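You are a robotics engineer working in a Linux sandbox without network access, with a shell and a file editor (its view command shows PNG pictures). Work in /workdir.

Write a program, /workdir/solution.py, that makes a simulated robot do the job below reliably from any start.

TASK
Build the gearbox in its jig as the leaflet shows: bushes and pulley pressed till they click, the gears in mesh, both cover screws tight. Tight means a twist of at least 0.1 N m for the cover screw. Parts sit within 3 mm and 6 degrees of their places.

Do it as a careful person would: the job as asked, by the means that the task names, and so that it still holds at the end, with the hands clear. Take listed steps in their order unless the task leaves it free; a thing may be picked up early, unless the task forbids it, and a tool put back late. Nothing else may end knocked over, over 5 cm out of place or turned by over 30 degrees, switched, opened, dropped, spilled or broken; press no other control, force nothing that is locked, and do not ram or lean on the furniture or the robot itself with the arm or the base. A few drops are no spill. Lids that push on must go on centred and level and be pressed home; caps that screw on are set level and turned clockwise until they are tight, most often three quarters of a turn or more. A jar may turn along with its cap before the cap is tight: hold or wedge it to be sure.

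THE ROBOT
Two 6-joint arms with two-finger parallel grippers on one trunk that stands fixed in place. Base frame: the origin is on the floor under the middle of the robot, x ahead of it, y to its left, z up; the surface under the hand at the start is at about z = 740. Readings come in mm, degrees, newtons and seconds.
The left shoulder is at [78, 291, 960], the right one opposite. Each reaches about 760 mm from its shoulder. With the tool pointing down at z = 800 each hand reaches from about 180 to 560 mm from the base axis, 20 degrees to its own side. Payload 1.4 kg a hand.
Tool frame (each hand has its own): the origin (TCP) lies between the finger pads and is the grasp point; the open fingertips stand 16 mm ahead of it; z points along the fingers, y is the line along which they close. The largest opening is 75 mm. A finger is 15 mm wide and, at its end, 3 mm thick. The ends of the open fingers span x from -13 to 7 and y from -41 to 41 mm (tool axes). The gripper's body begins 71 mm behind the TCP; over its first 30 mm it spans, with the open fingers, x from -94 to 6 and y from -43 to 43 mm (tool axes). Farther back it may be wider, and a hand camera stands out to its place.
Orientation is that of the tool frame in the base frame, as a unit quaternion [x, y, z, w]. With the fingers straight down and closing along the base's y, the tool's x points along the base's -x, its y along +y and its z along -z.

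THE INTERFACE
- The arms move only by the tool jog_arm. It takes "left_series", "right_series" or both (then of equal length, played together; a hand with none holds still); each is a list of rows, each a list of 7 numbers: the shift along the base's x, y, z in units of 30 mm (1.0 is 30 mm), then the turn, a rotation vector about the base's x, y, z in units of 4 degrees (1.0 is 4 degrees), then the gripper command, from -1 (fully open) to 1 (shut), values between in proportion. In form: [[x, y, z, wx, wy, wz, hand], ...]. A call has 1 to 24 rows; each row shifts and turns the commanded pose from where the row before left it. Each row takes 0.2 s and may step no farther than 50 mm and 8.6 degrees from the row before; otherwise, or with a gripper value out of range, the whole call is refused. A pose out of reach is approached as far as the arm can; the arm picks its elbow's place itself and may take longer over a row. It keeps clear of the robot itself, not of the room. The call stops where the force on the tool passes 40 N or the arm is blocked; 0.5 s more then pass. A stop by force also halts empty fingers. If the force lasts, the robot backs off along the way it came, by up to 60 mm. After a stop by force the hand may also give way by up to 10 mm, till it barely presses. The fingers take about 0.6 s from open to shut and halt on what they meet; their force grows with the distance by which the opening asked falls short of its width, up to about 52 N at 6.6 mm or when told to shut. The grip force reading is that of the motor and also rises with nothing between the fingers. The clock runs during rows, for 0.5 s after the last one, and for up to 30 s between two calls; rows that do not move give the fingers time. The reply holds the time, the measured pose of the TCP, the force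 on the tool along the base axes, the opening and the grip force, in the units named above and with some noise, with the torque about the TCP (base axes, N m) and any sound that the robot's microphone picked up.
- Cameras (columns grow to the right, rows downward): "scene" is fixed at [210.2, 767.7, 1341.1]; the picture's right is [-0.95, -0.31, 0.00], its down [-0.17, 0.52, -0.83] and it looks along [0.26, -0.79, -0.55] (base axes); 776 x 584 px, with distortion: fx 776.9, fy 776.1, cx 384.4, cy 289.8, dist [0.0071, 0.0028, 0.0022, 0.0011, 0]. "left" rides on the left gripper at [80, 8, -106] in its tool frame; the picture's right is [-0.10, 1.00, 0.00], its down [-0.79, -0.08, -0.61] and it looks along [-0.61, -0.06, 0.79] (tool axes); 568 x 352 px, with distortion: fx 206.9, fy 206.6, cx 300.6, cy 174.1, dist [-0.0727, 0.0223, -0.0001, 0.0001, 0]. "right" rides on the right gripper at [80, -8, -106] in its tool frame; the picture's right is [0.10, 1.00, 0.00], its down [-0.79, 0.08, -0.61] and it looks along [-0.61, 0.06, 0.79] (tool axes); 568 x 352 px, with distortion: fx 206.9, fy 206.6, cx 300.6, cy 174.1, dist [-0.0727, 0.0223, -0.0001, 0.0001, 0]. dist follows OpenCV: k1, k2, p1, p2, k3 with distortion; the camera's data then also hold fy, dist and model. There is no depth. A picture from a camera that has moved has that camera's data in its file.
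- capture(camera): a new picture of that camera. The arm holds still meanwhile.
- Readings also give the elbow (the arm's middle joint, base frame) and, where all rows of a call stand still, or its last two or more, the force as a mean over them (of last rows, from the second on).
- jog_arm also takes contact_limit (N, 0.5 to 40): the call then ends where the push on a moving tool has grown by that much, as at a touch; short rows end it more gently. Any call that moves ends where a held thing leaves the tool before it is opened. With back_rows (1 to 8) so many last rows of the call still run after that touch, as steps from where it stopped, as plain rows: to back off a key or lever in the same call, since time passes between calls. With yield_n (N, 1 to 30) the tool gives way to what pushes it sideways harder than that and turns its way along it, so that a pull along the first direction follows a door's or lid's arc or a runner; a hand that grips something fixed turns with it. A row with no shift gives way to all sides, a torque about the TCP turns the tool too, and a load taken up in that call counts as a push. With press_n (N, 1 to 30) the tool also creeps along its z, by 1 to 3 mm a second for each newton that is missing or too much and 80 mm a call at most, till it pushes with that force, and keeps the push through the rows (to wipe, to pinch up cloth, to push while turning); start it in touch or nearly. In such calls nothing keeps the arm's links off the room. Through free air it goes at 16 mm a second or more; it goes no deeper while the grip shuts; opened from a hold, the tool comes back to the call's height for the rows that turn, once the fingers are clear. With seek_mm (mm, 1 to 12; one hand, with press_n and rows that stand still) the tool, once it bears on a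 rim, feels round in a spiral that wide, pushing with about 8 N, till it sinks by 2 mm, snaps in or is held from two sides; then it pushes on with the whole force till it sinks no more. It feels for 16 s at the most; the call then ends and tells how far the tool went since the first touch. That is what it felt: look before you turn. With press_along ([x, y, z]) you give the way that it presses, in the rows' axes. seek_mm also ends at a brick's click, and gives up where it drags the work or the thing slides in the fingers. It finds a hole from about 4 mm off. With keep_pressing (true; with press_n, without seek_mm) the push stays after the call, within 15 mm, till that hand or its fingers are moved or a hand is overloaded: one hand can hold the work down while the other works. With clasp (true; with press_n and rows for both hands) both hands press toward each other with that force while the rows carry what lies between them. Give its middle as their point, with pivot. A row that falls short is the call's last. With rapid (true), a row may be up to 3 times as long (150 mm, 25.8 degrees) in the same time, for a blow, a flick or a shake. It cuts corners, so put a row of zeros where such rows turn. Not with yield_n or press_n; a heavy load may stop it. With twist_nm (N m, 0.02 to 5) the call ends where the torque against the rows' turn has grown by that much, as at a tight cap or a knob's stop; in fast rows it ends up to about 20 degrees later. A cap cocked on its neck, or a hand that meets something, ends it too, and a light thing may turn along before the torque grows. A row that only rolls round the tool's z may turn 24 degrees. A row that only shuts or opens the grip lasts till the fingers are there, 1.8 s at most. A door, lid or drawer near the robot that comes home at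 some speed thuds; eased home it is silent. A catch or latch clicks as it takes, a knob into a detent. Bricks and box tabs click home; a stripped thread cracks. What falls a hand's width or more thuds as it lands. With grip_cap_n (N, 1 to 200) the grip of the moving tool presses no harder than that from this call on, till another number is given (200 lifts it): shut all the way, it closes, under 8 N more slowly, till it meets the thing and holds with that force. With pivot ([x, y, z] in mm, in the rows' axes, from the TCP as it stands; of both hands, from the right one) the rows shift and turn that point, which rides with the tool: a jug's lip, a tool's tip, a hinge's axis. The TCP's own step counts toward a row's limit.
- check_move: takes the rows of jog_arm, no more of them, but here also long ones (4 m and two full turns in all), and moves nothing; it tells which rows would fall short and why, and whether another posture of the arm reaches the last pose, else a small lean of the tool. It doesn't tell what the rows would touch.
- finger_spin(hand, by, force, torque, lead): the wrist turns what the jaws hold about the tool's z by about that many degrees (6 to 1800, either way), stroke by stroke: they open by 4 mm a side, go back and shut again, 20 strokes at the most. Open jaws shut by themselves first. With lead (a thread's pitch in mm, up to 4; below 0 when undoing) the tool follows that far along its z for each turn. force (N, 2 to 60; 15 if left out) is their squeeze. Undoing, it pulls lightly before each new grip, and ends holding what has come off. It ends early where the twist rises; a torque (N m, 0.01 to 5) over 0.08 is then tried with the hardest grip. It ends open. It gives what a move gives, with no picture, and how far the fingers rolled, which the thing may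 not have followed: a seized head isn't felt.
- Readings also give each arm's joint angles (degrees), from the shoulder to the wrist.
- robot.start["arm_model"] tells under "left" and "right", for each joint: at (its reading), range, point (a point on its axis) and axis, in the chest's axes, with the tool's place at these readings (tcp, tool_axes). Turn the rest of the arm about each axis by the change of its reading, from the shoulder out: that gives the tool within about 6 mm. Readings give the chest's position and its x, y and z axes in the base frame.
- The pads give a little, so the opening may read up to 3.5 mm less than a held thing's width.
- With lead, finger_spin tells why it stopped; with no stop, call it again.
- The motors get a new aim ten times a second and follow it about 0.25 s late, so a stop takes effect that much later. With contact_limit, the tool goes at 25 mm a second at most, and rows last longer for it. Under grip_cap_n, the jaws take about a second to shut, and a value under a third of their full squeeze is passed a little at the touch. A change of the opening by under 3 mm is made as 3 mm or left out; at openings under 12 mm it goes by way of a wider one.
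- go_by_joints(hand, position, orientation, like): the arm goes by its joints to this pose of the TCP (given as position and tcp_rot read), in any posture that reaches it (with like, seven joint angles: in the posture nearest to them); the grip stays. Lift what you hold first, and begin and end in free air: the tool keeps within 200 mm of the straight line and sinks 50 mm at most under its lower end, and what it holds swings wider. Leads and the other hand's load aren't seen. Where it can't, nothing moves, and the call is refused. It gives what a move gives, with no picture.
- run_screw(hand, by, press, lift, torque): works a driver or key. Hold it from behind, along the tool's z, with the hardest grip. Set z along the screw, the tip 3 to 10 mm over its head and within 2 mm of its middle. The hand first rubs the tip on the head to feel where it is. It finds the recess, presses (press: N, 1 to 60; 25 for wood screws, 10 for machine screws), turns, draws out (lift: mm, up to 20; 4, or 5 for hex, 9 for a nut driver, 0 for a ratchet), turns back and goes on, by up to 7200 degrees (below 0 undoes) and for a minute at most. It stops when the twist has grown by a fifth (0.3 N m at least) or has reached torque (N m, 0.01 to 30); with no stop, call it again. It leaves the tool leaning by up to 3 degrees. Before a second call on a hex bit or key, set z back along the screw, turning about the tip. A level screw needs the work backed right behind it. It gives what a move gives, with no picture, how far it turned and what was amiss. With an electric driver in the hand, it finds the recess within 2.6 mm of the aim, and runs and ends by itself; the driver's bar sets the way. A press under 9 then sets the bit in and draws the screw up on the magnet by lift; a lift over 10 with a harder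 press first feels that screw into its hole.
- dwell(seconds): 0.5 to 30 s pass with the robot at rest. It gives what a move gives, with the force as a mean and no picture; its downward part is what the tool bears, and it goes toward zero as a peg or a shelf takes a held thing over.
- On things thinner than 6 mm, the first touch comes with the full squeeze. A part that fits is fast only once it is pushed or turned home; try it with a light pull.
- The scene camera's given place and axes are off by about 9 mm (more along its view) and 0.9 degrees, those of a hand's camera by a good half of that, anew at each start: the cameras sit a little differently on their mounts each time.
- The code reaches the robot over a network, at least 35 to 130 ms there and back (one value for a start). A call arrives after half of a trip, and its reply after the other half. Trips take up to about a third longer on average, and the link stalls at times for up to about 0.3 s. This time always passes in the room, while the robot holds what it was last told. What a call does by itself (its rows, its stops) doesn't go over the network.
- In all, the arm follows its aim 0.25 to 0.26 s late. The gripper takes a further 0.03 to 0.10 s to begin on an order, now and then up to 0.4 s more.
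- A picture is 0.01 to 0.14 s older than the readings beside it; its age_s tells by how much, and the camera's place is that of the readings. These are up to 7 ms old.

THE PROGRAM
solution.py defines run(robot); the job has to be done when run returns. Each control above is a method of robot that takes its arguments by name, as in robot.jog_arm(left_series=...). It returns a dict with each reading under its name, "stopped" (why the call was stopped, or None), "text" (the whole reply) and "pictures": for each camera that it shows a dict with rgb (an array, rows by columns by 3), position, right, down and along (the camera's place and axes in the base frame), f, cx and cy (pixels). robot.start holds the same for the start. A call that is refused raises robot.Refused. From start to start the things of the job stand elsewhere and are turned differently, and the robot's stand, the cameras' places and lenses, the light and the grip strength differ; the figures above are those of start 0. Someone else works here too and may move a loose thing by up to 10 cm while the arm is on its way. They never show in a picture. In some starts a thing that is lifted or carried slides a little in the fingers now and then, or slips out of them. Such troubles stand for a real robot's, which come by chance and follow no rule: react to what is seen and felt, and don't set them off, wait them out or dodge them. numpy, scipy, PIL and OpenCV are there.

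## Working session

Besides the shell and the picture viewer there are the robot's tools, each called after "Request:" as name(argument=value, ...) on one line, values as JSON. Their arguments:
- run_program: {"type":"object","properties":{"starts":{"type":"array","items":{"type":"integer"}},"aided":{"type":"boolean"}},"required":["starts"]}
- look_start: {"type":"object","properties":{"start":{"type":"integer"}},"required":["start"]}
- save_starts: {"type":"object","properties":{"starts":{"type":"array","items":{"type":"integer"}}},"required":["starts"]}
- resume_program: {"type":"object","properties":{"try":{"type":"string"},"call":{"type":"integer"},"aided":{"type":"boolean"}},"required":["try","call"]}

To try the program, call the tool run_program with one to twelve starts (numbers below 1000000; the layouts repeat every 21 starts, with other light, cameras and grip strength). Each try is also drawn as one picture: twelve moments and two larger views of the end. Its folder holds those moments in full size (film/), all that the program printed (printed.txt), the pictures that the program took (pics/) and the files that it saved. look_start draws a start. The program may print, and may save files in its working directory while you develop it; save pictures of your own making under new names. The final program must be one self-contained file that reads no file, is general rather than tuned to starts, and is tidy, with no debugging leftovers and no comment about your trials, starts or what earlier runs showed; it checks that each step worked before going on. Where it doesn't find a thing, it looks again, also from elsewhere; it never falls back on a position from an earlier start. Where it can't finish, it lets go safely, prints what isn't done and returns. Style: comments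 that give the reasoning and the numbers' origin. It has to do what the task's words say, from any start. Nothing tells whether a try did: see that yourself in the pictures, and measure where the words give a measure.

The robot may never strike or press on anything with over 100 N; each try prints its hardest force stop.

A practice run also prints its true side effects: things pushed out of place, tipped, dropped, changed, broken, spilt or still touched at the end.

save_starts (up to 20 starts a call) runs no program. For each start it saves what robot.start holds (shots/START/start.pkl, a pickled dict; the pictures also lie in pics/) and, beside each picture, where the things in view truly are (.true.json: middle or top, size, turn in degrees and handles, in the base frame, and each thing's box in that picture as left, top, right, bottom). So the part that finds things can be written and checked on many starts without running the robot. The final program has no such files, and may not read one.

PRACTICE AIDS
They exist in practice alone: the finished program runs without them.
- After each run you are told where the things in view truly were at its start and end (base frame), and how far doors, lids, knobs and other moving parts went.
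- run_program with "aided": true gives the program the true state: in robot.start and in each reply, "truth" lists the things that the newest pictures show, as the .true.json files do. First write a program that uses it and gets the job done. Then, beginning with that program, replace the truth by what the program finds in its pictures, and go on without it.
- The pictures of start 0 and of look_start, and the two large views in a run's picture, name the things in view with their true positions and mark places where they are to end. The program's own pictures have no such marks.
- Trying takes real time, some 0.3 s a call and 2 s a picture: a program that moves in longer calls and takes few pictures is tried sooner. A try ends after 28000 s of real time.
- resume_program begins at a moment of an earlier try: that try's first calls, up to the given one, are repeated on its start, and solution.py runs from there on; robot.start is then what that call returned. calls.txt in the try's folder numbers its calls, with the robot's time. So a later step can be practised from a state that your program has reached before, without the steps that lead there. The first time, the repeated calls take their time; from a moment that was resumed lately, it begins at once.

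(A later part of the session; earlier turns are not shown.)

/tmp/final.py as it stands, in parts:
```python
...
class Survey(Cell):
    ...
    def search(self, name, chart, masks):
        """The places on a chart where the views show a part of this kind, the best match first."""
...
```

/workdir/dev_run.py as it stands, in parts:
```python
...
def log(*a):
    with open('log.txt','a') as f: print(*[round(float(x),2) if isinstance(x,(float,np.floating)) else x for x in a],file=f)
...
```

Request:
run_program(starts=[2,7,20,8,13,9,11,16,17,3,10,15], aided=true)

```text
start 2: the program ran to its end; ended at 260 s after 131 calls; force stops 0; side effects: none; picture: runs/035_start2/film.png
truly, at the start (base frame, mm): gearbox case middle [448.0, 194.0, 753.0], turned -90.0 degrees; stepped shaft middle [430.0, -210.0, 774.0], turned -90.0 degrees; short shaft middle [465.0, -210.0, 767.0], turned -90.0 degrees; black shaft middle [500.0, -210.0, 777.0], turned -90.0 degrees; brass pinion middle [391.0, -44.0, 753.0], turned 154.0 degrees; cream double gear middle [445.0, 45.0, 753.0], turned 90.0 degrees; gear spacer middle [436.0, -51.0, 744.0], turned -8.0 degrees; blue gear middle [473.0, -137.0, 748.0], turned -116.0 degrees; gearbox cover middle [538.0, 194.0, 751.0], turned -98.0 degrees; flanged bush middle [663.0, 99.0, 747.0], turned -3.0 degrees; flanged bush middle [709.0, -114.0, 747.0], turned -154.0 degrees; flanged bush middle [383.0, 195.0, 747.0], turned -176.0 degrees; cover screw middle [507.0, -60.0, 744.0], turned -116.0 degrees; cover screw middle [386.0, -250.0, 744.0], turned 77.0 degrees; red pulley middle [700.0, 230.0, 747.0], turned -84.0 degrees; long socket screw middle [434.0, -322.0, 806.0], turned -90.0 degrees
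truly, at the end (base frame, mm): gearbox case middle [448.0, 194.0, 753.0], turned -90.0 degrees; stepped shaft middle [430.0, -210.0, 774.0], turned -90.0 degrees; short shaft middle [465.0, -210.0, 767.0], turned -90.0 degrees; black shaft middle [500.0, -210.0, 777.0], turned -90.0 degrees; brass pinion middle [391.0, -44.0, 753.0], turned 154.0 degrees; cream double gear middle [445.0, 45.0, 753.0], turned 90.0 degrees; gear spacer middle [436.0, -51.0, 744.0], turned -8.0 degrees; blue gear middle [473.0, -137.0, 748.0], turned -116.0 degrees; gearbox cover middle [624.0, 222.0, 751.0], turned -94.0 degrees; flanged bush middle [663.0, 99.0, 747.0], turned -3.0 degrees; flanged bush middle [385.0, -130.0, 747.0], turned -135.0 degrees; flanged bush middle [383.0, 195.0, 747.0], turned -176.0 degrees; cover screw middle [507.0, -60.0, 744.0], turned -116.0 degrees; cover screw middle [386.0, -250.0, 744.0], turned 77.0 degrees; red pulley middle [700.0, 230.0, 747.0], turned -84.0 degrees; long socket screw middle [434.0, -322.0, 806.0], turned -90.0 degrees
Gave up: no hand can take the cover. Not done: case, bush, bush, bush, stepped shaft, short shaft, black shaft, cream gear, pinion, spacer, blue gear, cover, screw, screw, pulley

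start 7: the program ran to its end; ended at 1642 s after 1099 calls; force stops 0; side effects: none; picture: runs/035_start7/film.png
truly, at the start (base frame, mm): gearbox case middle [446.0, 117.0, 753.0], turned -89.0 degrees; stepped shaft middle [430.0, -260.0, 774.0], turned -90.0 degrees; short shaft middle [465.0, -260.0, 767.0], turned -90.0 degrees; black shaft middle [500.0, -260.0, 777.0], turned -90.0 degrees; brass pinion middle [711.0, -53.0, 753.0], turned -54.0 degrees; cream double gear middle [405.0, -107.0, 753.0], turned -6.0 degrees; gear spacer middle [376.0, 97.0, 744.0], turned 28.0 degrees; blue gear middle [483.0, -109.0, 748.0], turned -72.0 degrees; gearbox cover middle [539.0, 155.0, 751.0], turned -76.0 degrees; flanged bush middle [377.0, 206.0, 747.0], turned 50.0 degrees; flanged bush middle [463.0, 215.0, 747.0], turned -168.0 degrees; flanged bush middle [410.0, -212.0, 747.0], turned 25.0 degrees; cover screw middle [453.0, -223.0, 744.0], turned 179.0 degrees; cover screw middle [500.0, -32.0, 744.0], turned 167.0 degrees; red pulley middle [677.0, 59.0, 747.0], turned -68.0 degrees; long socket screw middle [434.0, -372.0, 806.0], turned -90.0 degrees
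truly, at the end (base frame, mm): gearbox case middle [590.0, -60.0, 763.0], turned -90.0 degrees; stepped shaft middle [590.0, -27.0, 782.0], turned -69.0 degrees; short shaft middle [590.0, -59.0, 775.0], turned -82.0 degrees; black shaft middle [590.0, -91.0, 785.0], turned -79.0 degrees; brass pinion middle [590.0, -27.0, 779.0], turned -63.0 degrees; cream double gear middle [590.0, -60.0, 779.0], turned -30.0 degrees; blue gear middle [590.0, -92.0, 784.0], turned -88.0 degrees; gearbox cover middle [590.0, -59.0, 787.0], turned 90.0 degrees; flanged bush middle [590.0, -28.0, 759.0], turned 44.0 degrees; cover screw middle [590.0, -125.0, 786.0], turned -15.0 degrees; cover screw middle [590.0, 5.0, 786.0], turned 4.0 degrees; red pulley middle [590.0, -27.0, 808.0], turned -75.0 degrees; long socket screw middle [434.0, -372.0, 806.0], turned -90.0 degrees; long socket screw middle [466.0, -372.0, 806.0], turned -90.0 degrees; guide column middle [435.0, -440.0, 794.0], turned -90.0 degrees; blue hex key middle [526.0, -372.0, 797.0], turned -90.0 degrees
The gearbox is built.

start 20: the program ran to its end; ended at 1847 s after 1137 calls; force stops 0; side effects: none; picture: runs/035_start20/film.png
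truly, at the start (base frame, mm): gearbox case middle [468.0, 135.0, 753.0], turned -78.0 degrees; stepped shaft middle [430.0, -210.0, 774.0], turned -90.0 degrees; short shaft middle [465.0, -210.0, 767.0], turned -90.0 degrees; black shaft middle [500.0, -210.0, 777.0], turned -90.0 degrees; brass pinion middle [409.0, 249.0, 753.0], turned -142.0 degrees; cream double gear middle [491.0, -93.0, 753.0], turned 145.0 degrees; gear spacer middle [387.0, -251.0, 744.0], turned -147.0 degrees; blue gear middle [687.0, -79.0, 748.0], turned 161.0 degrees; gearbox cover middle [607.0, 197.0, 751.0], turned 120.0 degrees; flanged bush middle [384.0, -111.0, 747.0], turned -15.0 degrees; flanged bush middle [436.0, -263.0, 747.0], turned 154.0 degrees; flanged bush middle [704.0, -142.0, 747.0], turned -5.0 degrees; cover screw middle [441.0, -156.0, 744.0], turned 109.0 degrees; cover screw middle [660.0, -299.0, 744.0], turned 148.0 degrees; red pulley middle [558.0, -144.0, 747.0], turned 3.0 degrees; guide column middle [435.0, -390.0, 794.0], turned -90.0 degrees
truly, at the end (base frame, mm): gearbox case middle [590.0, -10.0, 763.0], turned -90.0 degrees; stepped shaft middle [590.0, 22.0, 782.0], turned -69.0 degrees; short shaft middle [590.0, -10.0, 775.0], turned -74.0 degrees; black shaft middle [590.0, -42.0, 785.0], turned -69.0 degrees; brass pinion middle [590.0, 22.0, 779.0], turned -161.0 degrees; cream double gear middle [590.0, -10.0, 779.0], turned 177.0 degrees; blue gear middle [590.0, -42.0, 784.0], turned 164.0 degrees; gearbox cover middle [590.0, -10.0, 787.0], turned 90.0 degrees; flanged bush middle [590.0, -42.0, 759.0], turned -171.0 degrees; cover screw middle [590.0, 55.0, 786.0], turned -42.0 degrees; cover screw middle [590.0, -75.0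, 786.0], turned -99.0 degrees; red pulley middle [590.0, 22.0, 808.0], turned 29.0 degrees; long socket screw middle [434.0, -322.0, 806.0], turned -90.0 degrees; guide column middle [435.0, -390.0, 794.0], turned -90.0 degrees; long socket screw middle [466.0, -322.0, 806.0], turned -90.0 degrees; guide column middle [480.0, -390.0, 794.0], turned -90.0 degrees
The gearbox is built.

start 8: the program ran to its end; ended at 1275 s after 776 calls; force stops 0; side effects: none; picture: runs/035_start8/film.png
truly, at the start (base frame, mm): gearbox case middle [339.0, 89.0, 753.0], turned -78.0 degrees; stepped shaft middle [330.0, -260.0, 774.0], turned -90.0 degrees; short shaft middle [365.0, -260.0, 767.0], turned -90.0 degrees; black shaft middle [400.0, -260.0, 777.0], turned -90.0 degrees; brass pinion middle [478.0, -212.0, 753.0], turned 94.0 degrees; cream double gear middle [339.0, -84.0, 753.0], turned 8.0 degrees; gear spacer middle [389.0, -129.0, 744.0], turned 1.0 degrees; blue gear middle [564.0, -4.0, 748.0], turned -79.0 degrees; gearbox cover middle [434.0, 143.0, 751.0], turned -92.0 degrees; flanged bush middle [413.0, -196.0, 747.0], turned 174.0 degrees; flanged bush middle [357.0, -185.0, 747.0], turned 146.0 degrees; flanged bush middle [565.0, 89.0, 747.0], turned 23.0 degrees; cover screw middle [348.0, -315.0, 744.0], turned 127.0 degrees; cover screw middle [314.0, -220.0, 744.0], turned 143.0 degrees; red pulley middle [503.0, 97.0, 747.0], turned 104.0 degrees; long socket screw middle [334.0, -372.0, 806.0], turned -90.0 degrees
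truly, at the end (base frame, mm): gearbox case middle [490.0, -60.0, 763.0], turned -90.0 degrees; short shaft middle [490.0, -60.0, 775.0], turned -62.0 degrees; black shaft middle [490.0, -92.0, 785.0], turned -69.0 degrees; brass pinion middle [490.0, -28.0, 779.0], turned 101.0 degrees; cream double gear middle [490.0, -61.0, 779.0], turned -47.0 degrees; blue gear middle [490.0, -93.0, 784.0], turned -95.0 degrees; gearbox cover middle [490.0, -61.0, 787.0], turned -90.0 degrees; flanged bush middle [490.0, -28.0, 759.0], turned 0.0 degrees; cover screw middle [490.0, -125.0, 786.0], turned -130.0 degrees; cover screw middle [490.0, 5.0, 786.0], turned 22.0 degrees; red pulley middle [490.0, -28.0, 808.0], turned 87.0 degrees; long socket screw middle [334.0, -372.0, 806.0], turned -90.0 degrees; blue hex key middle [426.0, -372.0, 797.0], turned -90.0 degrees; long socket screw middle [366.0, -372.0, 806.0], turned -90.0 degrees; guide column middle [335.0, -440.0, 794.0], turned -90.0 degrees; guide column middle [380.0, -440.0, 794.0], turned -90.0 degrees
The gearbox is built.

start 13: the program ran to its end; ended at 1320 s after 819 calls; force stops 0; side effects: none; picture: runs/035_start13/film.png
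truly, at the start (base frame, mm): gearbox case middle [385.0, 130.0, 753.0], turned -90.0 degrees; stepped shaft middle [380.0, -260.0, 774.0], turned -90.0 degrees; short shaft middle [415.0, -260.0, 767.0], turned -90.0 degrees; black shaft middle [450.0, -260.0, 777.0], turned -90.0 degrees; brass pinion middle [633.0, -308.0, 753.0], turned 45.0 degrees; cream double gear middle [420.0, 0.0, 753.0], turned -45.0 degrees; gear spacer middle [338.0, -145.0, 744.0], turned 88.0 degrees; blue gear middle [410.0, -129.0, 748.0], turned -55.0 degrees; gearbox cover middle [508.0, 148.0, 751.0], turned -2.0 degrees; flanged bush middle [355.0, 16.0, 747.0], turned -114.0 degrees; flanged bush middle [320.0, 102.0, 747.0], turned 115.0 degrees; flanged bush middle [627.0, -23.0, 747.0], turned -132.0 degrees; cover screw middle [590.0, -263.0, 744.0], turned 84.0 degrees; cover screw middle [316.0, -239.0, 744.0], turned -90.0 degrees; red pulley middle [628.0, 61.0, 747.0], turned 154.0 degrees; long socket screw middle [384.0, -372.0, 806.0], turned -90.0 degrees
truly, at the end (base frame, mm): gearbox case middle [540.0, -60.0, 763.0], turned -90.0 degrees; short shaft middle [540.0, -60.0, 775.0], turned -69.0 degrees; black shaft middle [540.0, -92.0, 785.0], turned -72.0 degrees; brass pinion middle [540.0, -28.0, 779.0], turned 100.0 degrees; cream double gear middle [540.0, -60.0, 779.0], turned -82.0 degrees; blue gear middle [540.0, -92.0, 784.0], turned -68.0 degrees; gearbox cover middle [540.0, -60.0, 787.0], turned -90.0 degrees; flanged bush middle [540.0, -28.0, 759.0], turned -149.0 degrees; cover screw middle [540.0, 5.0, 786.0], turned 7.0 degrees; cover screw middle [540.0, -125.0, 786.0], turned 71.0 degrees; red pulley middle [540.0, -28.0, 808.0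], turned 147.0 degrees; long socket screw middle [384.0, -372.0, 806.0], turned -90.0 degrees; long socket screw middle [416.0, -372.0, 806.0], turned -90.0 degrees; blue hex key middle [476.0, -372.0, 797.0], turned -90.0 degrees; guide column middle [385.0, -440.0, 794.0], turned -90.0 degrees; guide column middle [430.0, -440.0, 794.0], turned -90.0 degrees
The gearbox is built.

start 9: the program ran to its end; ended at 1374 s after 810 calls; force stops 0; side effects: none; picture: runs/035_start9/film.png
truly, at the start (base frame, mm): gearbox case middle [430.0, 182.0, 753.0], turned -84.0 degrees; stepped shaft middle [380.0, -210.0, 774.0], turned -90.0 degrees; short shaft middle [415.0, -210.0, 767.0], turned -90.0 degrees; black shaft middle [450.0, -210.0, 777.0], turned -90.0 degrees; brass pinion middle [346.0, -169.0, 753.0], turned 50.0 degrees; cream double gear middle [428.0, -62.0, 753.0], turned 15.0 degrees; gear spacer middle [631.0, 64.0, 744.0], turned 119.0 degrees; blue gear middle [438.0, -146.0, 748.0], turned -65.0 degrees; gearbox cover middle [560.0, 214.0, 751.0], turned -19.0 degrees; flanged bush middle [505.0, 138.0, 747.0], turned 24.0 degrees; flanged bush middle [342.0, 93.0, 747.0], turned 82.0 degrees; flanged bush middle [414.0, -269.0, 747.0], turned 140.0 degrees; cover screw middle [520.0, -286.0, 744.0], turned 20.0 degrees; cover screw middle [613.0, -93.0, 744.0], turned -38.0 degrees; red pulley middle [542.0, -151.0, 747.0], turned 71.0 degrees; guide column middle [385.0, -390.0, 794.0], turned -90.0 degrees
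truly, at the end (base frame, mm): gearbox case middle [540.0, -10.0, 763.0], turned -90.0 degrees; stepped shaft middle [540.0, 22.0, 782.0], turned -72.0 degrees; short shaft middle [540.0, -10.0, 775.0], turned -81.0 degrees; black shaft middle [540.0, -42.0, 785.0], turned -78.0 degrees; brass pinion middle [540.0, 22.0, 779.0], turned 71.0 degrees; cream double gear middle [540.0, -10.0, 779.0], turned -10.0 degrees; blue gear middle [540.0, -42.0, 784.0], turned -63.0 degrees; gearbox cover middle [540.0, -10.0, 787.0], turned -90.0 degrees; flanged bush middle [540.0, 22.0, 759.0], turned 19.0 degrees; cover screw middle [540.0, -75.0, 786.0], turned 66.0 degrees; cover screw middle [540.0, 55.0, 786.0], turned 7.0 degrees; red pulley middle [540.0, 22.0, 808.0], turned 84.0 degrees; long socket screw middle [384.0, -322.0, 806.0], turned -90.0 degrees; long socket screw middle [416.0, -322.0, 806.0], turned -90.0 degrees; guide column middle [385.0, -390.0, 794.0], turned -90.0 degrees; blue hex key middle [476.0, -322.0, 797.0], turned -90.0 degrees
The gearbox is built.

start 11: the program ran to its end; ended at 1456 s after 870 calls; force stops 0; side effects: none; picture: runs/035_start11/film.png
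truly, at the start (base frame, mm): gearbox case middle [367.0, 170.0, 753.0], turned -91.0 degrees; stepped shaft middle [380.0, -210.0, 774.0], turned -90.0 degrees; short shaft middle [415.0, -210.0, 767.0], turned -90.0 degrees; black shaft middle [450.0, -210.0, 777.0], turned -90.0 degrees; brass pinion middle [449.0, -107.0, 753.0], turned -174.0 degrees; cream double gear middle [390.0, -37.0, 753.0], turned 24.0 degrees; gear spacer middle [583.0, 92.0, 744.0], turned 108.0 degrees; blue gear middle [385.0, -273.0, 748.0], turned 70.0 degrees; gearbox cover middle [550.0, 223.0, 751.0], turned -5.0 degrees; flanged bush middle [340.0, -129.0, 747.0], turned -47.0 degrees; flanged bush middle [656.0, 56.0, 747.0], turned -168.0 degrees; flanged bush middle [547.0, -141.0, 747.0], turned -107.0 degrees; cover screw middle [661.0, -28.0, 744.0], turned -54.0 degrees; cover screw middle [535.0, -272.0, 744.0], turned 157.0 degrees; red pulley middle [652.0, 135.0, 747.0], turned 4.0 degrees; long socket screw middle [384.0, -322.0, 806.0], turned -90.0 degrees
truly, at the end (base frame, mm): gearbox case middle [540.0, -10.0, 763.0], turned -90.0 degrees; short shaft middle [540.0, -10.0, 775.0], turned -80.0 degrees; black shaft middle [540.0, -42.0, 785.0], turned -68.0 degrees; brass pinion middle [540.0, 22.0, 779.0], turned -150.0 degrees; cream double gear middle [540.0, -10.0, 779.0], turned 56.0 degrees; blue gear middle [540.0, -42.0, 784.0], turned 114.0 degrees; gearbox cover middle [540.0, -10.0, 787.0], turned -91.0 degrees; flanged bush middle [540.0, 22.0, 759.0], turned -154.0 degrees; cover screw middle [540.0, 55.0, 786.0], turned 7.0 degrees; cover screw middle [540.0, -75.0, 786.0], turned 70.0 degrees; red pulley middle [540.0, 22.0, 808.0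], turned -14.0 degrees; long socket screw middle [384.0, -322.0, 806.0], turned -90.0 degrees; long socket screw middle [416.0, -322.0, 806.0], turned -90.0 degrees; guide column middle [385.0, -390.0, 794.0], turned -90.0 degrees; blue hex key middle [476.0, -322.0, 797.0], turned -90.0 degrees; guide column middle [430.0, -390.0, 794.0], turned -90.0 degrees
The gearbox is built.

start 16: the program ran to its end; ended at 1730 s after 1054 calls; force stops 0; side effects: none; picture: runs/035_start16/film.png
truly, at the start (base frame, mm): gearbox case middle [429.0, 146.0, 753.0], turned -93.0 degrees; stepped shaft middle [430.0, -260.0, 774.0], turned -90.0 degrees; short shaft middle [465.0, -260.0, 767.0], turned -90.0 degrees; black shaft middle [500.0, -260.0, 777.0], turned -90.0 degrees; brass pinion middle [479.0, -91.0, 753.0], turned 139.0 degrees; cream double gear middle [460.0, 18.0, 753.0], turned 153.0 degrees; gear spacer middle [461.0, -326.0, 744.0], turned -29.0 degrees; blue gear middle [488.0, -178.0, 748.0], turned 45.0 degrees; gearbox cover middle [537.0, 167.0, 751.0], turned -88.0 degrees; flanged bush middle [703.0, -64.0, 747.0], turned -115.0 degrees; flanged bush middle [544.0, -310.0, 747.0], turned -32.0 degrees; flanged bush middle [424.0, -42.0, 747.0], turned 48.0 degrees; cover screw middle [356.0, -132.0, 742.0], turned 165.0 degrees; cover screw middle [656.0, 19.0, 744.0], turned -39.0 degrees; red pulley middle [689.0, 157.0, 747.0], turned 72.0 degrees; guide column middle [435.0, -440.0, 794.0], turned -90.0 degrees
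truly, at the end (base frame, mm): gearbox case middle [590.0, -60.0, 763.0], turned -90.0 degrees; short shaft middle [590.0, -59.0, 775.0], turned -71.0 degrees; black shaft middle [590.0, -92.0, 785.0], turned -71.0 degrees; brass pinion middle [590.0, -27.0, 779.0], turned 120.0 degrees; cream double gear middle [590.0, -59.0, 779.0], turned 116.0 degrees; blue gear middle [590.0, -91.0, 784.0], turned 44.0 degrees; gearbox cover middle [590.0, -59.0, 787.0], turned -90.0 degrees; flanged bush middle [590.0, -28.0, 759.0], turned 31.0 degrees; cover screw middle [590.0, -125.0, 786.0], turned -134.0 degrees; cover screw middle [590.0, 5.0, 786.0], turned 121.0 degrees; red pulley middle [590.0, -27.0, 808.0], turned 56.0 degrees; long socket screw middle [434.0, -372.0, 806.0], turned -90.0 degrees; long socket screw middle [466.0, -372.0, 806.0], turned -90.0 degrees; guide column middle [435.0, -440.0, 794.0], turned -90.0 degrees; blue hex key middle [526.0, -372.0, 797.0], turned -90.0 degrees; guide column middle [480.0, -440.0, 794.0], turned -90.0 degrees
The gearbox is built.

start 17: the program ran to its end; ended at 1318 s after 781 calls; force stops 0; side effects: none; picture: runs/035_start17/film.png
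truly, at the start (base frame, mm): gearbox case middle [314.0, 151.0, 753.0], turned -90.0 degrees; stepped shaft middle [330.0, -260.0, 774.0], turned -90.0 degrees; short shaft middle [365.0, -260.0, 767.0], turned -90.0 degrees; black shaft middle [400.0, -260.0, 777.0], turned -90.0 degrees; brass pinion middle [342.0, -75.0, 753.0], turned 143.0 degrees; cream double gear middle [333.0, -164.0, 753.0], turned -133.0 degrees; gear spacer middle [408.0, -171.0, 744.0], turned 63.0 degrees; blue gear middle [577.0, -47.0, 748.0], turned -101.0 degrees; gearbox cover middle [408.0, 142.0, 751.0], turned -86.0 degrees; flanged bush middle [494.0, 123.0, 747.0], turned -28.0 degrees; flanged bush middle [400.0, -299.0, 747.0], turned -127.0 degrees; flanged bush middle [371.0, -337.0, 747.0], turned -92.0 degrees; cover screw middle [470.0, -223.0, 744.0], turned 165.0 degrees; cover screw middle [547.0, -308.0, 744.0], turned 38.0 degrees; red pulley middle [617.0, 157.0, 747.0], turned 8.0 degrees; long socket screw middle [334.0, -372.0, 806.0], turned -90.0 degrees
truly, at the end (base frame, mm): gearbox case middle [490.0, -60.0, 763.0], turned -90.0 degrees; short shaft middle [490.0, -60.0, 775.0], turned -61.0 degrees; black shaft middle [489.0, -92.0, 785.0], turned -76.0 degrees; brass pinion middle [490.0, -28.0, 779.0], turned 112.0 degrees; cream double gear middle [490.0, -60.0, 779.0], turned -171.0 degrees; blue gear middle [489.0, -92.0, 784.0], turned -119.0 degrees; gearbox cover middle [490.0, -60.0, 787.0], turned -91.0 degrees; flanged bush middle [490.0, -28.0, 759.0], turned -42.0 degrees; cover screw middle [490.0, 5.0, 786.0], turned -8.0 degrees; cover screw middle [490.0, -125.0, 786.0], turned -45.0 degrees; red pulley middle [490.0, -28.0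, 808.0], turned -19.0 degrees; long socket screw middle [334.0, -372.0, 806.0], turned -90.0 degrees; blue hex key middle [426.0, -372.0, 797.0], turned -90.0 degrees; long socket screw middle [366.0, -372.0, 806.0], turned -90.0 degrees; guide column middle [335.0, -440.0, 794.0], turned -90.0 degrees; guide column middle [380.0, -440.0, 794.0], turned -90.0 degrees
The gearbox is built.

start 3: the program ran to its end; ended at 1306 s after 770 calls; force stops 0; side effects: none; picture: runs/035_start3/film.png
truly, at the start (base frame, mm): gearbox case middle [338.0, 267.0, 753.0], turned -95.0 degrees; stepped shaft middle [380.0, -110.0, 774.0], turned -90.0 degrees; short shaft middle [415.0, -110.0, 767.0], turned -90.0 degrees; black shaft middle [450.0, -110.0, 777.0], turned -90.0 degrees; brass pinion middle [428.0, 127.0, 753.0], turned 134.0 degrees; cream double gear middle [425.0, -6.0, 753.0], turned 172.0 degrees; gear spacer middle [450.0, -161.0, 744.0], turned -114.0 degrees; blue gear middle [338.0, 30.0, 748.0], turned 31.0 degrees; gearbox cover middle [475.0, 293.0, 751.0], turned -162.0 degrees; flanged bush middle [533.0, -41.0, 747.0], turned -174.0 degrees; flanged bush middle [610.0, 15.0, 747.0], turned -142.0 degrees; flanged bush middle [633.0, 137.0, 747.0], turned -65.0 degrees; cover screw middle [336.0, 158.0, 744.0], turned 125.0 degrees; cover screw middle [550.0, -172.0, 744.0], turned -163.0 degrees; red pulley middle [603.0, 277.0, 747.0], turned -39.0 degrees; slide table middle [376.0, -440.0, 761.0], turned -90.0 degrees
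truly, at the end (base frame, mm): gearbox case middle [540.0, 90.0, 763.0], turned -90.0 degrees; short shaft middle [540.0, 90.0, 775.0], turned -74.0 degrees; black shaft middle [540.0, 58.0, 785.0], turned -69.0 degrees; brass pinion middle [540.0, 122.0, 779.0], turned 145.0 degrees; cream double gear middle [540.0, 90.0, 779.0], turned -160.0 degrees; blue gear middle [540.0, 58.0, 784.0], turned 45.0 degrees; gearbox cover middle [540.0, 91.0, 787.0], turned 89.0 degrees; flanged bush middle [540.0, 58.0, 759.0], turned -167.0 degrees; flanged bush middle [540.0, 122.0, 759.0], turned -61.0 degrees; cover screw middle [540.0, 155.0, 786.0], turned -43.0 degrees; cover screw middle [540.0, 25.0, 786.0], turned 2.0 degrees; red pulley middle [540.0, 123.0, 808.0], turned -52.0 degrees; guide column middle [385.0, -290.0, 794.0], turned -90.0 degrees; guide column middle [430.0, -290.0, 794.0], turned -90.0 degrees; long socket screw middle [384.0, -222.0, 806.0], turned -90.0 degrees; long socket screw middle [416.0, -222.0, 806.0], turned -90.0 degrees
The gearbox is built.

start 10: the program ran to its end; ended at 1750 s after 1163 calls; force stops 0; side effects: none; picture: runs/035_start10/film.png
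truly, at the start (base frame, mm): gearbox case middle [460.0, 49.0, 753.0], turned -82.0 degrees; stepped shaft middle [430.0, -310.0, 774.0], turned -90.0 degrees; short shaft middle [465.0, -310.0, 767.0], turned -90.0 degrees; black shaft middle [500.0, -310.0, 777.0], turned -90.0 degrees; brass pinion middle [682.0, -147.0, 753.0], turned 140.0 degrees; cream double gear middle [425.0, -181.0, 753.0], turned 179.0 degrees; gear spacer middle [583.0, -262.0, 744.0], turned -51.0 degrees; blue gear middle [548.0, 96.0, 748.0], turned -38.0 degrees; gearbox cover middle [685.0, 129.0, 751.0], turned -5.0 degrees; flanged bush middle [407.0, -239.0, 747.0], turned -177.0 degrees; flanged bush middle [373.0, -10.0, 747.0], turned -66.0 degrees; flanged bush middle [675.0, 39.0, 747.0], turned -157.0 degrees; cover screw middle [457.0, -77.0, 744.0], turned -1.0 degrees; cover screw middle [402.0, -358.0, 744.0], turned 19.0 degrees; red pulley middle [494.0, -184.0, 747.0], turned -42.0 degrees; long socket screw middle [434.0, -422.0, 806.0], turned -90.0 degrees
truly, at the end (base frame, mm): gearbox case middle [590.0, -110.0, 763.0], turned -90.0 degrees; stepped shaft middle [590.0, -78.0, 782.0], turned -73.0 degrees; short shaft middle [590.0, -110.0, 775.0], turned -70.0 degrees; black shaft middle [590.0, -141.0, 785.0], turned -66.0 degrees; brass pinion middle [590.0, -78.0, 779.0], turned 115.0 degrees; cream double gear middle [590.0, -109.0, 779.0], turned 165.0 degrees; blue gear middle [590.0, -141.0, 784.0], turned -72.0 degrees; gearbox cover middle [590.0, -109.0, 787.0], turned 90.0 degrees; flanged bush middle [590.0, -142.0, 759.0], turned -94.0 degrees; cover screw middle [590.0, -45.0, 786.0], turned -20.0 degrees; cover screw middle [590.0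, -175.0, 786.0], turned -48.0 degrees; red pulley middle [590.0, -78.0, 808.0], turned -32.0 degrees; long socket screw middle [434.0, -422.0, 806.0], turned -90.0 degrees; long socket screw middle [466.0, -422.0, 806.0], turned -90.0 degrees; blue hex key middle [526.0, -422.0, 797.0], turned -90.0 degrees; guide column middle [435.0, -490.0, 794.0], turned -90.0 degrees
The gearbox is built.

start 15: the program ran to its end; ended at 1658 s after 1059 calls; force stops 0; side effects: none; picture: runs/035_start15/film.png
truly, at the start (base frame, mm): gearbox case middle [394.0, 191.0, 753.0], turned -25.0 degrees; stepped shaft middle [380.0, -160.0, 774.0], turned -90.0 degrees; short shaft middle [415.0, -160.0, 767.0], turned -90.0 degrees; black shaft middle [450.0, -160.0, 777.0], turned -90.0 degrees; brass pinion middle [480.0, -114.0, 753.0], turned 69.0 degrees; cream double gear middle [538.0, 190.0, 753.0], turned 41.0 degrees; gear spacer middle [371.0, -18.0, 744.0], turned 110.0 degrees; blue gear middle [532.0, -236.0, 748.0], turned 73.0 degrees; gearbox cover middle [507.0, 293.0, 751.0], turned 178.0 degrees; flanged bush middle [617.0, 234.0, 747.0], turned 49.0 degrees; flanged bush middle [424.0, 7.0, 747.0], turned -169.0 degrees; flanged bush middle [423.0, -84.0, 747.0], turned 116.0 degrees; cover screw middle [583.0, -172.0, 744.0], turned 173.0 degrees; cover screw middle [610.0, -238.0, 744.0], turned 175.0 degrees; red pulley middle [638.0, 88.0, 747.0], turned -29.0 degrees; guide column middle [385.0, -340.0, 794.0], turned -90.0 degrees
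truly, at the end (base frame, mm): gearbox case middle [540.0, 40.0, 763.0], turned -90.0 degrees; short shaft middle [540.0, 40.0, 775.0], turned -69.0 degrees; black shaft middle [540.0, 8.0, 785.0], turned -80.0 degrees; brass pinion middle [540.0, 72.0, 779.0], turned 97.0 degrees; cream double gear middle [539.0, 40.0, 779.0], turned 38.0 degrees; blue gear middle [540.0, 8.0, 784.0], turned 122.0 degrees; gearbox cover middle [540.0, 39.0, 787.0], turned 90.0 degrees; flanged bush middle [540.0, 72.0, 759.0], turned -159.0 degrees; cover screw middle [540.0, 105.0, 786.0], turned -114.0 degrees; cover screw middle [540.0, -25.0, 786.0], turned -116.0 degrees; red pulley middle [540.0, 72.0, 808.0], turned -25.0 degrees; guide column middle [385.0, -340.0, 794.0], turned -90.0 degrees; long socket screw middle [384.0, -272.0, 806.0], turned -90.0 degrees; long socket screw middle [416.0, -272.0, 806.0], turned -90.0 degrees; guide column middle [430.0, -340.0, 794.0], turned -90.0 degrees; blue hex key middle [476.0, -272.0, 797.0], turned -90.0 degrees
The gearbox is built.
```

```bash
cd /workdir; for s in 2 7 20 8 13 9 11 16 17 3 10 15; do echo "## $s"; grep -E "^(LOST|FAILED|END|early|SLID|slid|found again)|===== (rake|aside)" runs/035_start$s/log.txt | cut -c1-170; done
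```

```text
## 2
===== rake bush [-42.4  42.4   0. ] #66 t116 cpu19
===== aside driver r y10 p50 at[ 652. -173.  827.] room10.1 least0.2 #87 t154 cpu20
SLID 5 0.54 0.22
early bush [676.9 -83.9 739.9] True
FAILED no hand can take the cover #121 t205 cpu36
FAILED no hand can take the cover #123 t218 cpu42
FAILED no hand can take the cover #124 t218 cpu49
FAILED no hand can take the cover #125 t218 cpu55
FAILED no hand can take the cover #126 t218 cpu61
FAILED no hand can take the cover #127 t218 cpu68
FAILED no hand can take the cover #128 t218 cpu74
END calls 131 pics 54 t 260.0 cpu 74.46 MB 357
## 7
early pinion [717.9 -48.2 740. ] True
slid? 0.44 [ -1.6   0.4   1.   -0.  -16.    0. ]
slid? 0.44 [ -6.4   0.    5.3  -0.1 -16.    0. ]
slid? 0.36 [ -5.1   0.3   4.9  -0.1 -13.8   0.1]
slid? 0.6 [8.1 0.3 2.6 0.3 9.7 0.1]
slid? 0.52 [7.8 0.2 2.9 0.1 9.8 0.2]
slid? 0.31 [-1.8 -0.5 -2.2 -0.1  8.2 -0.2]
slid? 0.37 [  2.5  -0.1   4.   -0.  -14.1  -0. ]
slid? 0.57 [ -7.5   0.1  10.6   0.  -16.   -0. ]
slid? 0.34 [ 5.6  0.1  6.7 -0.  -8.   0. ]
slid? 0.35 [ 0.5 -0.1 -0.2  0.   1.9 -0. ]
END calls 1099 pics 199 t 1641.6 cpu 76.03 MB 298
## 20
===== rake bush [ 20.7 -77.3   0. ] #47 t83 cpu15
===== aside driver r y10 p50 at[ 637. -159.  829.] room12.7 least0.3 #72 t130 cpu16
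early bush [ 720.1 -216.1  740.1] True
slid? 0.77 [ 5.9 -0.   6.8  0.   2.1 -0. ]
FAILED the hand does not get to the blue gear #425 t656 cpu60
slid? 0.55 [-0.7 -0.1 -0.8 -0.   2.2 -0.1]
slid? 0.49 [ 0.1  0.1  0.1 -0.  -0.  -0. ]
LOST the screw is not between the fingers #787 t1274 cpu82
found again screw [ 658.5 -281.   740. ] true [ 657. -289.  744.] tilt 84 yaw -158.0 | err [ 0.9 -0.4 -0.3] lean 85.0
slid? 0.6 [-1.4 -0.2 -1.7  0.   8.  -0. ]
slid? 0.46 [-1.8 -0.2 -2.2  0.  10.  -0. ]
END calls 1137 pics 218 t 1846.7 cpu 95.69 MB 294
## 8
slid? 0.45 [ -5.1   0.6   8.5  -0.3 -15.6   0.1]
slid? 0.48 [-0.9  0.2  0.3 -0.  -1.9  0. ]
slid? 0.35 [ 0.7 -0.   4.7  0.  16.   0. ]
slid? 0.48 [-0.2 -0.4 -0.1  0.  -0.   0.1]
slid? 0.3 [-0.3 -0.1 -1.3  0.  -4.   0. ]
slid? 0.48 [ 4.  -0.1  3.3  0.  -1.9 -0. ]
END calls 776 pics 161 t 1275.0 cpu 69.99 MB 302
## 13
slid? 0.54 [ -7.5  -0.5   4.6   0.2 -16.2  -0.1]
LOST the pinion is no longer where it was #288 t401 cpu37
found again pinion [ 634.6 -296.8  740. ] true [ 584. -327.  753.] tilt 0 yaw 47.0 | err [ 0.3 -0.2 -0. ] lean 0.0
slid? 0.46 [ 3.4  0.1  3.8 -0.  -4.   0. ]
slid? 0.32 [ 0.3 -0.4 -1.4  0.  -7.8  0.1]
slid? 0.47 [ 0.2 -0.4 -0.2  0.  -1.8  0.1]
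slid? 0.32 [-0.4  0.  -0.8  0.  -2.  -0. ]
slid? 0.35 [ 2.   0.7 -3.1 -0.1 12.   0.1]
slid? 0.37 [  4.9   0.2   7.1  -0.  -10.    0.1]
slid? 0.35 [ 3.5  0.2  2.4 -0.   0.1  0. ]
END calls 819 pics 176 t 1320.0 cpu 68.24 MB 306
## 9
early screw [ 627.6 -123.9  742.2] True
slid? 0.44 [-1.9 -0.  -1.7  0.  -5.7 -0. ]
slid? 0.49 [ 5.2 -0.1  4.9 -0.  13.9 -0. ]
slid? 0.71 [ -0.9   0.1   1.   -0.  -14.1  -0. ]
slid? 0.24 [ -5.5   0.3   6.8  -0.1 -15.9   0.1]
slid? 0.29 [ -4.9   0.2   7.8  -0.1 -15.9   0.1]
slid? 0.43 [ 0.2 -0.1 -0.1 -0.   1.9  0. ]
slid? 0.42 [0.6 0.1 2.2 0.  8.1 0. ]
slid? 0.52 [ 1.1  0.   4.5  0.  12.1  0.1]
END calls 810 pics 173 t 1374.1 cpu 90.79 MB 295
## 11
slid? 0.51 [ 5.6 -0.2  1.6  0.   6.1 -0. ]
slid? 0.61 [ 4.6 -0.1  3.2  0.   0.1 -0. ]
END calls 870 pics 179 t 1456.0 cpu 88.67 MB 300
## 16
early bush [717.  -55.6 740. ] True
FAILED the hand does not get to the bush #58 t105 cpu14
early screw [685.5  35.6 742.2] True
slid? 0.45 [ -2.1  -0.1   0.8   0.  -16.1  -0. ]
slid? 0.58 [ -2.   -0.3   0.2   0.  -10.2  -0. ]
LOST the bush is no longer where it was #187 t310 cpu53
found again bush [718.7 -55.2 740. ] true [703. -63. 747.] tilt 0 yaw -114.0 | err [ 0.1 -0.2 -0. ] lean 0.0
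LOST the bush is no longer where it was #204 t339 cpu57
found again bush [717.7 -55.2 740. ] true [703. -63. 747.] tilt 0 yaw -114.0 | err [-0.1 -0.2  0. ] lean 0.0
LOST the bush is no longer where it was #219 t365 cpu60
found again bush [717.7 -55.2 740. ] true [703. -63. 747.] tilt 0 yaw -114.0 | err [ 0.1 -0.2 -0. ] lean 0.0
LOST the bush is no longer where it was #236 t395 cpu64
found again bush [717.6 -55.2 740. ] true [703. -63. 747.] tilt 0 yaw -114.0 | err [ 0.2 -0.1 -0. ] lean 0.0
LOST the bush is no longer where it was #252 t423 cpu68
found again bush [717.5 -55.4 740. ] true [703. -63. 747.] tilt 0 yaw -114.0 | err [ 0.4 -0.  -0. ] lean 0.0
LOST the bush is no longer where it was #267 t450 cpu72
found again bush [718.1 -55.  740. ] true [703. -63. 747.] tilt 0 yaw -114.0 | err [ 0.6  0.4 -0. ] lean 0.0
slid? 0.65 [-0.1 -0.3 -0.8  0.   6.  -0. ]
slid? 0.51 [ -5.4   0.1   6.3  -0.1 -15.8   0. ]
slid? 0.46 [ -7.7  -0.1   3.8  -0.2 -16.1   0.1]
slid? 0.6 [ 3.5  0.1  3.4 -0.  -4.   0. ]
FAILED the screw lies the other way round #829 t1320 cpu99
slid? 0.36 [  4.7  -0.4   6.    0.  -14.   -0.1]
slid? 0.35 [  1.6  -0.2   4.3   0.  -12.   -0. ]
END calls 1054 pics 217 t 1730.4 cpu 104.94 MB 308
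## 17
LOST the bush is no longer where it was #80 t163 cpu65
found again bush [507.8 144.3 740. ] true [492. 174. 747.] tilt 0 yaw -23.0 | err [ 0.3 -0.2  0. ] lean 0.0
slid? 0.28 [  3.9  -0.1   5.9   0.  -16.   -0. ]
slid? 0.0 [ -1.4   0.    1.3  -0.  -16.   -0. ]
slid? 0.73 [ 2.1  0.3  3.6 -0.  13.9  0. ]
slid? 0.44 [  3.6  -0.2   8.    0.  -16.   -0. ]
slid? 0.53 [  1.5  -0.1   6.6   0.  -16.   -0. ]
slid? 0.39 [ 0.1 -0.3 -0.2  0.  -1.7  0.1]
slid? 0.3 [ 0.1 -0.4 -0.1  0.  -1.7  0.1]
END calls 781 pics 173 t 1317.7 cpu 119.31 MB 307
## 3
slid? 0.44 [-3.2 -0.2  1.2  0.  -5.8 -0. ]
slid? 0.57 [-0.9 -0.  -2.3  0.   8.   0. ]
slid? 0.54 [-0.5  0.4  2.3 -0.1 -1.8  0.1]
slid? 0.54 [ 4.5  0.2  2.5 -0.   1.9  0. ]
slid? 0.38 [ 4.7  0.1  2.6 -0.   2.   0. ]
END calls 770 pics 164 t 1305.6 cpu 77.24 MB 307
## 10
LOST the bush is no longer where it was #100 t184 cpu33
found again bush [680.7   0.7 740. ] true [604.  66. 747.] tilt 0 yaw -159.0 | err [ 0.  -0.7 -0. ] lean 0.0
slid? 0.31 [ 0.5  0.1 -0.6  0.   6.  -0. ]
slid? 0.42 [ -1.3   0.1   1.3  -0.  -16.    0. ]
FAILED the bush did not click #164 t283 cpu36
slid? 0.35 [-2.9  0.8  0.7 -0.1 -5.8  0.1]
FAILED the hand does not get to the pinion #396 t566 cpu49
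slid? 0.58 [ 1.8 -0.4  4.2  0.  -9.9 -0.1]
slid? 0.42 [ 3.4  0.3  3.4 -0.1 -4.   0.1]
slid? 0.54 [ 3.1  0.3  3.2 -0.1 -4.   0.1]
slid? 0.4 [ 3.   0.3  3.2 -0.  -4.   0.1]
END calls 1163 pics 217 t 1750.1 cpu 87.27 MB 360
## 15
early pulley [626.9  90.4 740. ] True
LOST the cover is no longer where it was #421 t608 cpu57
found again cover [502.2 297.5 740. ] true [503. 292. 751.] tilt 0 yaw 178.0 | err [0.3 0.5 0.5] lean 0.0
slid? 0.42 [ 3.2  0.2  3.  -0.1 -2.1  0.1]
slid? 0.52 [-2.1  0.4 -2.9  0.  12.   0.1]
LOST the screw is not in its place #780 t1183 cpu81
found again screw [529.5 -22.5 740. ] true [484. -77. 744.] tilt 84 yaw -38.0 | err [ 0.8  0.4 -0.3] lean 85.0
slid? 0.32 [-0.5 -0.  -0.6  0.  -2.   0. ]
END calls 1059 pics 219 t 1658.1 cpu 96.16 MB 317
```

```bash
cd /workdir; cat > strokes.py <<'EOF'
import sys,re
run=sys.argv[1]
for s in sys.argv[2:]:
    print('##',s);line=''
    for l in open(f'runs/{run}_start{s}/log.txt'):
        if l.startswith('strokes'):
            if line: print(line)
            line=re.sub(r'\s+',' ',l.strip())[8:60]+' : '
        elif l.startswith('stroke '):
            m=re.search(r'\] (\S+) \[.*\] (-?\d+) (.*) (\S+)$',l.strip())
            line+=m.group(3)[0].upper()+m.group(2)+('@'+m.group(4)[1:] if m.group(4)!='0.15' else '')+' '
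        elif l.startswith('measure screw') and line:
            m=re.search(r'true \[(.*?)\] tilt (\S+) yaw (\S+)',l)
            if m: line+='(z%s y%s) '%(m.group(1).split()[2][1:3],m.group(3)[:-2])
        elif l.startswith('=====') and line: print(line);line=''
    if line: print(line)
EOF
python3 strokes.py 035 7 20 8 13 9 11 16 17 3 10 15
```

```text
## 7
6.84 right 40 [67.5 -7.5] #500 t694 cpu63 : (z92 y-170) M0 (z92 y-170) M0 (z92 y-170) F75 (z92 y116) F75 F75 F75 (z91 y-110) M0 (z91 y-110) F75 F75 (z91 y101) F75 F75 F75 (z90 y-120) F75 F75 F75 (z89 y14) F75 F75 F75 (z89 y154) F75 F75 F75 (z88 y-67) F75 F74 F75 (z88 y70) F75 F75 F75 (z87 y-153) F75 F75 T49 
11.75 right 35 [50. 15.] #718 t1044 cpu66 : (z86 y8) F35@.21 (z86 y8) F35@.21 (z86 y8) F35@.21 (z86 y8) F34@.18 (z86 y5) T32@.18 (z86 y4) F35@.18 (z86 y4) F34 (z86 y3) T28 (z86 y3) 
4.65 right 30 [ 71. -34.] #822 t1181 cpu69 : (z92 y173) F105 F105 F105 (z91 y-138) F105 F105 F105 (z90 y-92) F105 F105 F105 (z89 y-47) F105 F105 F105 (z88 y0) F105 F104 F105 (z88 y44) F105 F105 F104 (z87 y86) T104 
9.24 right 25 [38.5 3.5] #963 t1447 cpu72 : (z86 y-7) F34@.21 (z86 y-11) F34@.21 (z86 y-12) F34@.21 (z86 y-13) F34@.18 (z86 y-13) F34@.18 (z86 y-13) F34@.18 (z86 y-14) T31 (z86 y-14) F34 (z86 y-14) F34 (z86 y-15) F34@.14 (z86 y-15) T33@.14 (z86 y-15) 
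## 20
5.91 left 40 [ 20.2 -69.8] #544 t832 cpu73 : (z92 y145) F90 F90 M0 (z91 y-34) F90 F90 F90 (z91 y56) F90 F90 F90 (z90 y150) F90 F90 F90 (z89 y-116) F90 F90 F90 (z88 y-24) F90 F90 F90 (z88 y67) F90 F90 F90 (z87 y156) F90 F90 T48 
10.56 left 30 [ -4.8 -39.8] #706 t1147 cpu75 : (z86 y-40) F34@.21 (z86 y-40) F34@.21 (z86 y-41) F34@.21 (z86 y-41) F34@.18 (z86 y-41) F34@.18 (z86 y-42) F35@.18 (z86 y-42) T19 (z86 y-43) T22 (z86 y-43) 
5.99 right 40 [ 68.5 -21.5] #846 t1360 cpu90 : (z92 y94) F90 F90 F90 (z91 y-179) F90 F90 F90 (z90 y-91) F90 F90 F90 (z90 y-3) F90 F90 F90 (z89 y86) F90 F90 F90 (z88 y176) F90 F90 F90 (z87 y-93) F90 F90 F90 (z87 y-2) F89 T11 
10.57 right 30 [38.5 3.5] #1008 t1666 cpu92 : (z86 y-96) F34@.21 (z86 y-97) F34@.21 (z86 y-97) F34@.21 (z86 y-98) F34@.18 (z86 y-98) F34@.18 (z86 y-98) F34@.18 (z86 y-98) T27 (z86 y-99) F34 (z86 y-99) T26 (z86 y-99) 
## 8
3.67 left 25 [ 34. -101.] #423 t589 cpu50 : (z92 y-148) F135 F135 F134 (z91 y168) F135 F135 F135 (z90 y126) F135 F135 F135 (z89 y89) F135 F135 F135 (z87 y46) F135 F135 T119 
7.99 left 15 [-18.5 -53.5] #538 t839 cpu53 : (z86 y29) T25@.21 (z86 y23) M0@.21 (z86 y23) T29@.21 (z86 y21) 
3.34 right 25 [105.6 -59.4] #618 t955 cpu66 : (z94 y-141) F165 F165 F165 (z91 y93) F165 F165 F165 (z90 y-43) F165 F165 F165 (z88 y-174) F164 F165 F165 (z87 y52) F165 T26 
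7.42 right 10 [38.1 3.1] #722 t1202 cpu68 : (z86 y-124) T12@.21 (z86 y-130) T12@.21 (z86 y-130) 
## 13
4.89 right 35 [ 85.8 -19.2] #467 t652 cpu53 : (z92 y-165) F105 F105 F105 (z91 y-121) F105 F105 F105 (z90 y-77) F105 F105 F105 (z89 y-33) F105 F105 F105 (z88 y14) F105 F104 F105 (z88 y60) F105 F105 F105 (z87 y109) T97 
9.32 right 25 [48.3 13.3] #595 t916 cpu55 : (z86 y14) T25@.21 (z86 y8) T27@.21 (z86 y7) 
3.44 right 25 [ 96.1 -53.9] #658 t1006 cpu63 : (z92 y-97) F150 F150 F150 (z91 y173) F150 F150 F150 (z89 y83) F150 F150 F150 (z88 y-7) F150 F150 F150 (z87 y-96) F150 T40 
7.75 right 15 [36.1 1.1] #749 t1220 cpu65 : (z86 y80) T30@.21 (z86 y74) F34@.21 (z86 y71) F34@.21 (z86 y70) T2@.18 (z86 y71) 
## 9
4.09 left 30 [ 31.1 -88.9] #433 t663 cpu72 : (z92 y-164) F120 F121 F120 (z91 y-162) F120 F120 F120 (z90 y-162) F120 F120 F120 (z89 y-162) F120 F120 F120 (z88 y-162) F120 F120 F120 (z87 y-161) F120 T86 
8.45 left 20 [ -8.9 -43.9] #554 t923 cpu75 : (z86 y12) T13@.21 (z86 y7) T14@.21 (z86 y6) 
3.85 right 25 [ 90.5 -44.5] #631 t1036 cpu86 : (z92 y-103) F135 F135 F135 (z91 y-150) M0 (z91 y-150) F135 F135 (z90 y-59) F135 F135 F135 (z89 y-104) F135 F135 F135 (z88 y-151) F135 F135 F135 (z87 y163) T89 
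8.05 right 15 [43. 8.] #747 t1292 cpu88 : (z86 y73) F35@.21 (z86 y67) T6@.21 (z86 y66) T8@.21 (z86 y66) 
## 11
4.34 left 30 [ 32.8 -87.2] #496 t754 cpu70 : (z92 y-162) F120 F120 F120 (z91 y-159) F120 F120 F120 (z90 y-160) F120 F121 F120 (z89 y-160) F120 F120 F120 (z88 y-161) F120 F120 F120 (z87 y-161) F120 T65 
8.74 left 20 [ -7.2 -42.2] #619 t1007 cpu72 : (z86 y17) T13@.21 (z86 y7) T14@.21 (z86 y6) 
4.08 right 30 [ 85. -35.] #686 t1106 cpu84 : (z92 y-97) F120 F120 F120 (z91 y-94) F120 F120 F120 (z90 y-89) F120 F120 F120 (z89 y-85) F120 F120 F120 (z88 y-81) F120 F120 F119 (z87 y-80) F120 T79 
8.49 right 20 [45. 10.] #802 t1360 cpu86 : (z86 y81) F34@.21 (z86 y73) T5@.21 (z86 y70) T5@.21 (z86 y70) 
## 16
6.44 right 40 [ 74.9 -15.1] #590 t884 cpu94 : (z92 y-51) F90 F90 F90 (z91 y44) F90 F90 F90 (z90 y143) F90 F90 F90 (z90 y-120) F90 F90 F89 (z89 y-30) F90 M0 (z89 y-119) F90 (z89 y150) F90 F90 F90 (z88 y-119) F89 F90 F90 (z87 y-27) F90 M0 (z87 y-117) M0 (z87 y-160) S72 
11.51 left 35 [-12.8 -47.8] #784 t1246 cpu97 : (z87 y155) F35@.21 (z86 y128) F34@.21 (z86 y126) T27@.21 (z86 y121) T26@.18 (z86 y120) 
4.48 right 30 [ 78.6 -41.4] #857 t1368 cpu101 : (z92 y54) F120 F120 F120 (z91 y55) F120 F120 F120 (z90 y58) F120 F120 F120 (z89 y45) F120 F120 F120 (z88 y45) F120 F120 F120 (z87 y44) F120 T61 
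8.89 right 20 [33.6 -1.4] #982 t1627 cpu103 : (z86 y-132) M0@.21 (z86 y-132) T14@.21 (z86 y-134) T14@.21 (z86 y-134) 
## 17
3.78 left 25 [ 35.9 -99.1] #443 t656 cpu102 : (z92 y-177) F135 F135 F135 (z91 y145) F135 F135 F135 (z90 y100) F135 F136 F135 (z89 y60) F135 F135 F135 (z87 y16) F135 F135 T109 
8.0 left 15 [-16.6 -51.6] #562 t906 cpu104 : (z86 y-5) T18@.21 (z86 y-7) T20@.21 (z86 y-8) 
3.37 right 25 [106.4 -58.6] #625 t1006 cpu115 : (z92 y145) F165 F165 F165 (z91 y13) F165 F165 F165 (z89 y-118) F165 F165 F165 (z88 y111) F165 F165 F165 (z86 y-22) T32 
7.41 right 10 [38.9 3.9] #723 t1238 cpu117 : (z86 y-38) T17@.21 (z86 y-42) T20@.21 (z86 y-45) 
## 3
3.38 left 25 [ 65.8 -99.2] #410 t604 cpu58 : (z92 y146) F165 F165 F165 (z91 y8) F165 F165 F165 (z89 y-121) F165 F165 F165 (z88 y100) F165 F165 F165 (z86 y-23) T16 
7.62 left 10 [ -6.7 -41.7] #498 t830 cpu60 : (z86 y-39) T13@.21 (z86 y-43) T15@.21 (z86 y-44) 
4.49 left 30 [ 30.5 -89.5] #589 t964 cpu72 : (z92 y-165) M0 (z92 y-165) F120 F120 (z91 y-44) M0 (z91 y-44) F120 F120 (z91 y76) F120 F120 F120 (z90 y75) F120 F120 F120 (z89 y75) F120 F120 F120 (z88 y77) F120 F119 F120 (z87 y79) T65 
8.83 left 20 [-14.5 -49.5] #713 t1229 cpu75 : (z86 y14) T12@.21 (z86 y2) T10@.21 (z86 y2) 
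## 10
5.43 right 35 [ 74.6 -15.4] #655 t913 cpu70 : (z92 y176) F90 F90 F90 (z91 y-89) F90 F90 F90 (z90 y2) F90 F90 F90 (z90 y91) F90 F90 F90 (z89 y-178) F90 F89 F90 (z88 y-88) F90 F90 F89 (z87 y5) F89 F90 F90 (z87 y98) F90 T18 
9.76 right 25 [42.1 7.1] #827 t1223 cpu72 : (z86 y-10) F34@.21 (z86 y-13) F35@.21 (z86 y-14) F34@.21 (z86 y-18) T2@.18 (z86 y-21) T3@.18 (z86 y-21) (z86 y-21) (z86 y-21) (z86 y-21) (z86 y-21) (z86 y-21) 
4.03 right 30 [ 84.2 -50.8] #987 t1428 cpu83 : (z92 y156) F135 F135 F135 (z91 y116) F135 F135 F135 (z90 y68) F135 F135 F135 (z89 y24) F135 M0 (z88 y-112) F135 (z88 y112) F136 F135 F135 (z87 y66) T96 
8.33 right 15 [29.2 -5.8] #1104 t1678 cpu85 : (z86 y-29) T10@.21 (z86 y-40) T12@.21 (z86 y-48) 
## 15
4.2 left 30 [ 37.7 -82.3] #507 t733 cpu69 : (z92 y92) F120 F120 F120 (z91 y90) F120 F120 F120 (z90 y86) F120 F120 F120 (z89 y84) F120 F120 F120 (z88 y85) F120 F120 F119 (z87 y88) F120 T78 
8.58 left 20 [ -2.3 -37.3] #639 t993 cpu71 : (z86 y-106) F34@.21 (z86 y-109) F34@.21 (z86 y-112) F34@.21 (z86 y-114) T2@.18 (z86 y-115) T5@.18 (z86 y-115) 
4.46 right 30 [ 90.6 -29.4] #868 t1318 cpu92 : (z92 y75) F120 F120 F120 (z91 y75) F120 F120 F120 (z90 y76) F120 F120 F120 (z89 y77) F120 F120 F120 (z88 y77) F120 F120 F120 (z87 y78) F120 T65 
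8.86 right 20 [45.6 10.6] #998 t1579 cpu94 : (z86 y-106) T11@.21 (z86 y-116) T9@.21 (z86 y-116) 
```

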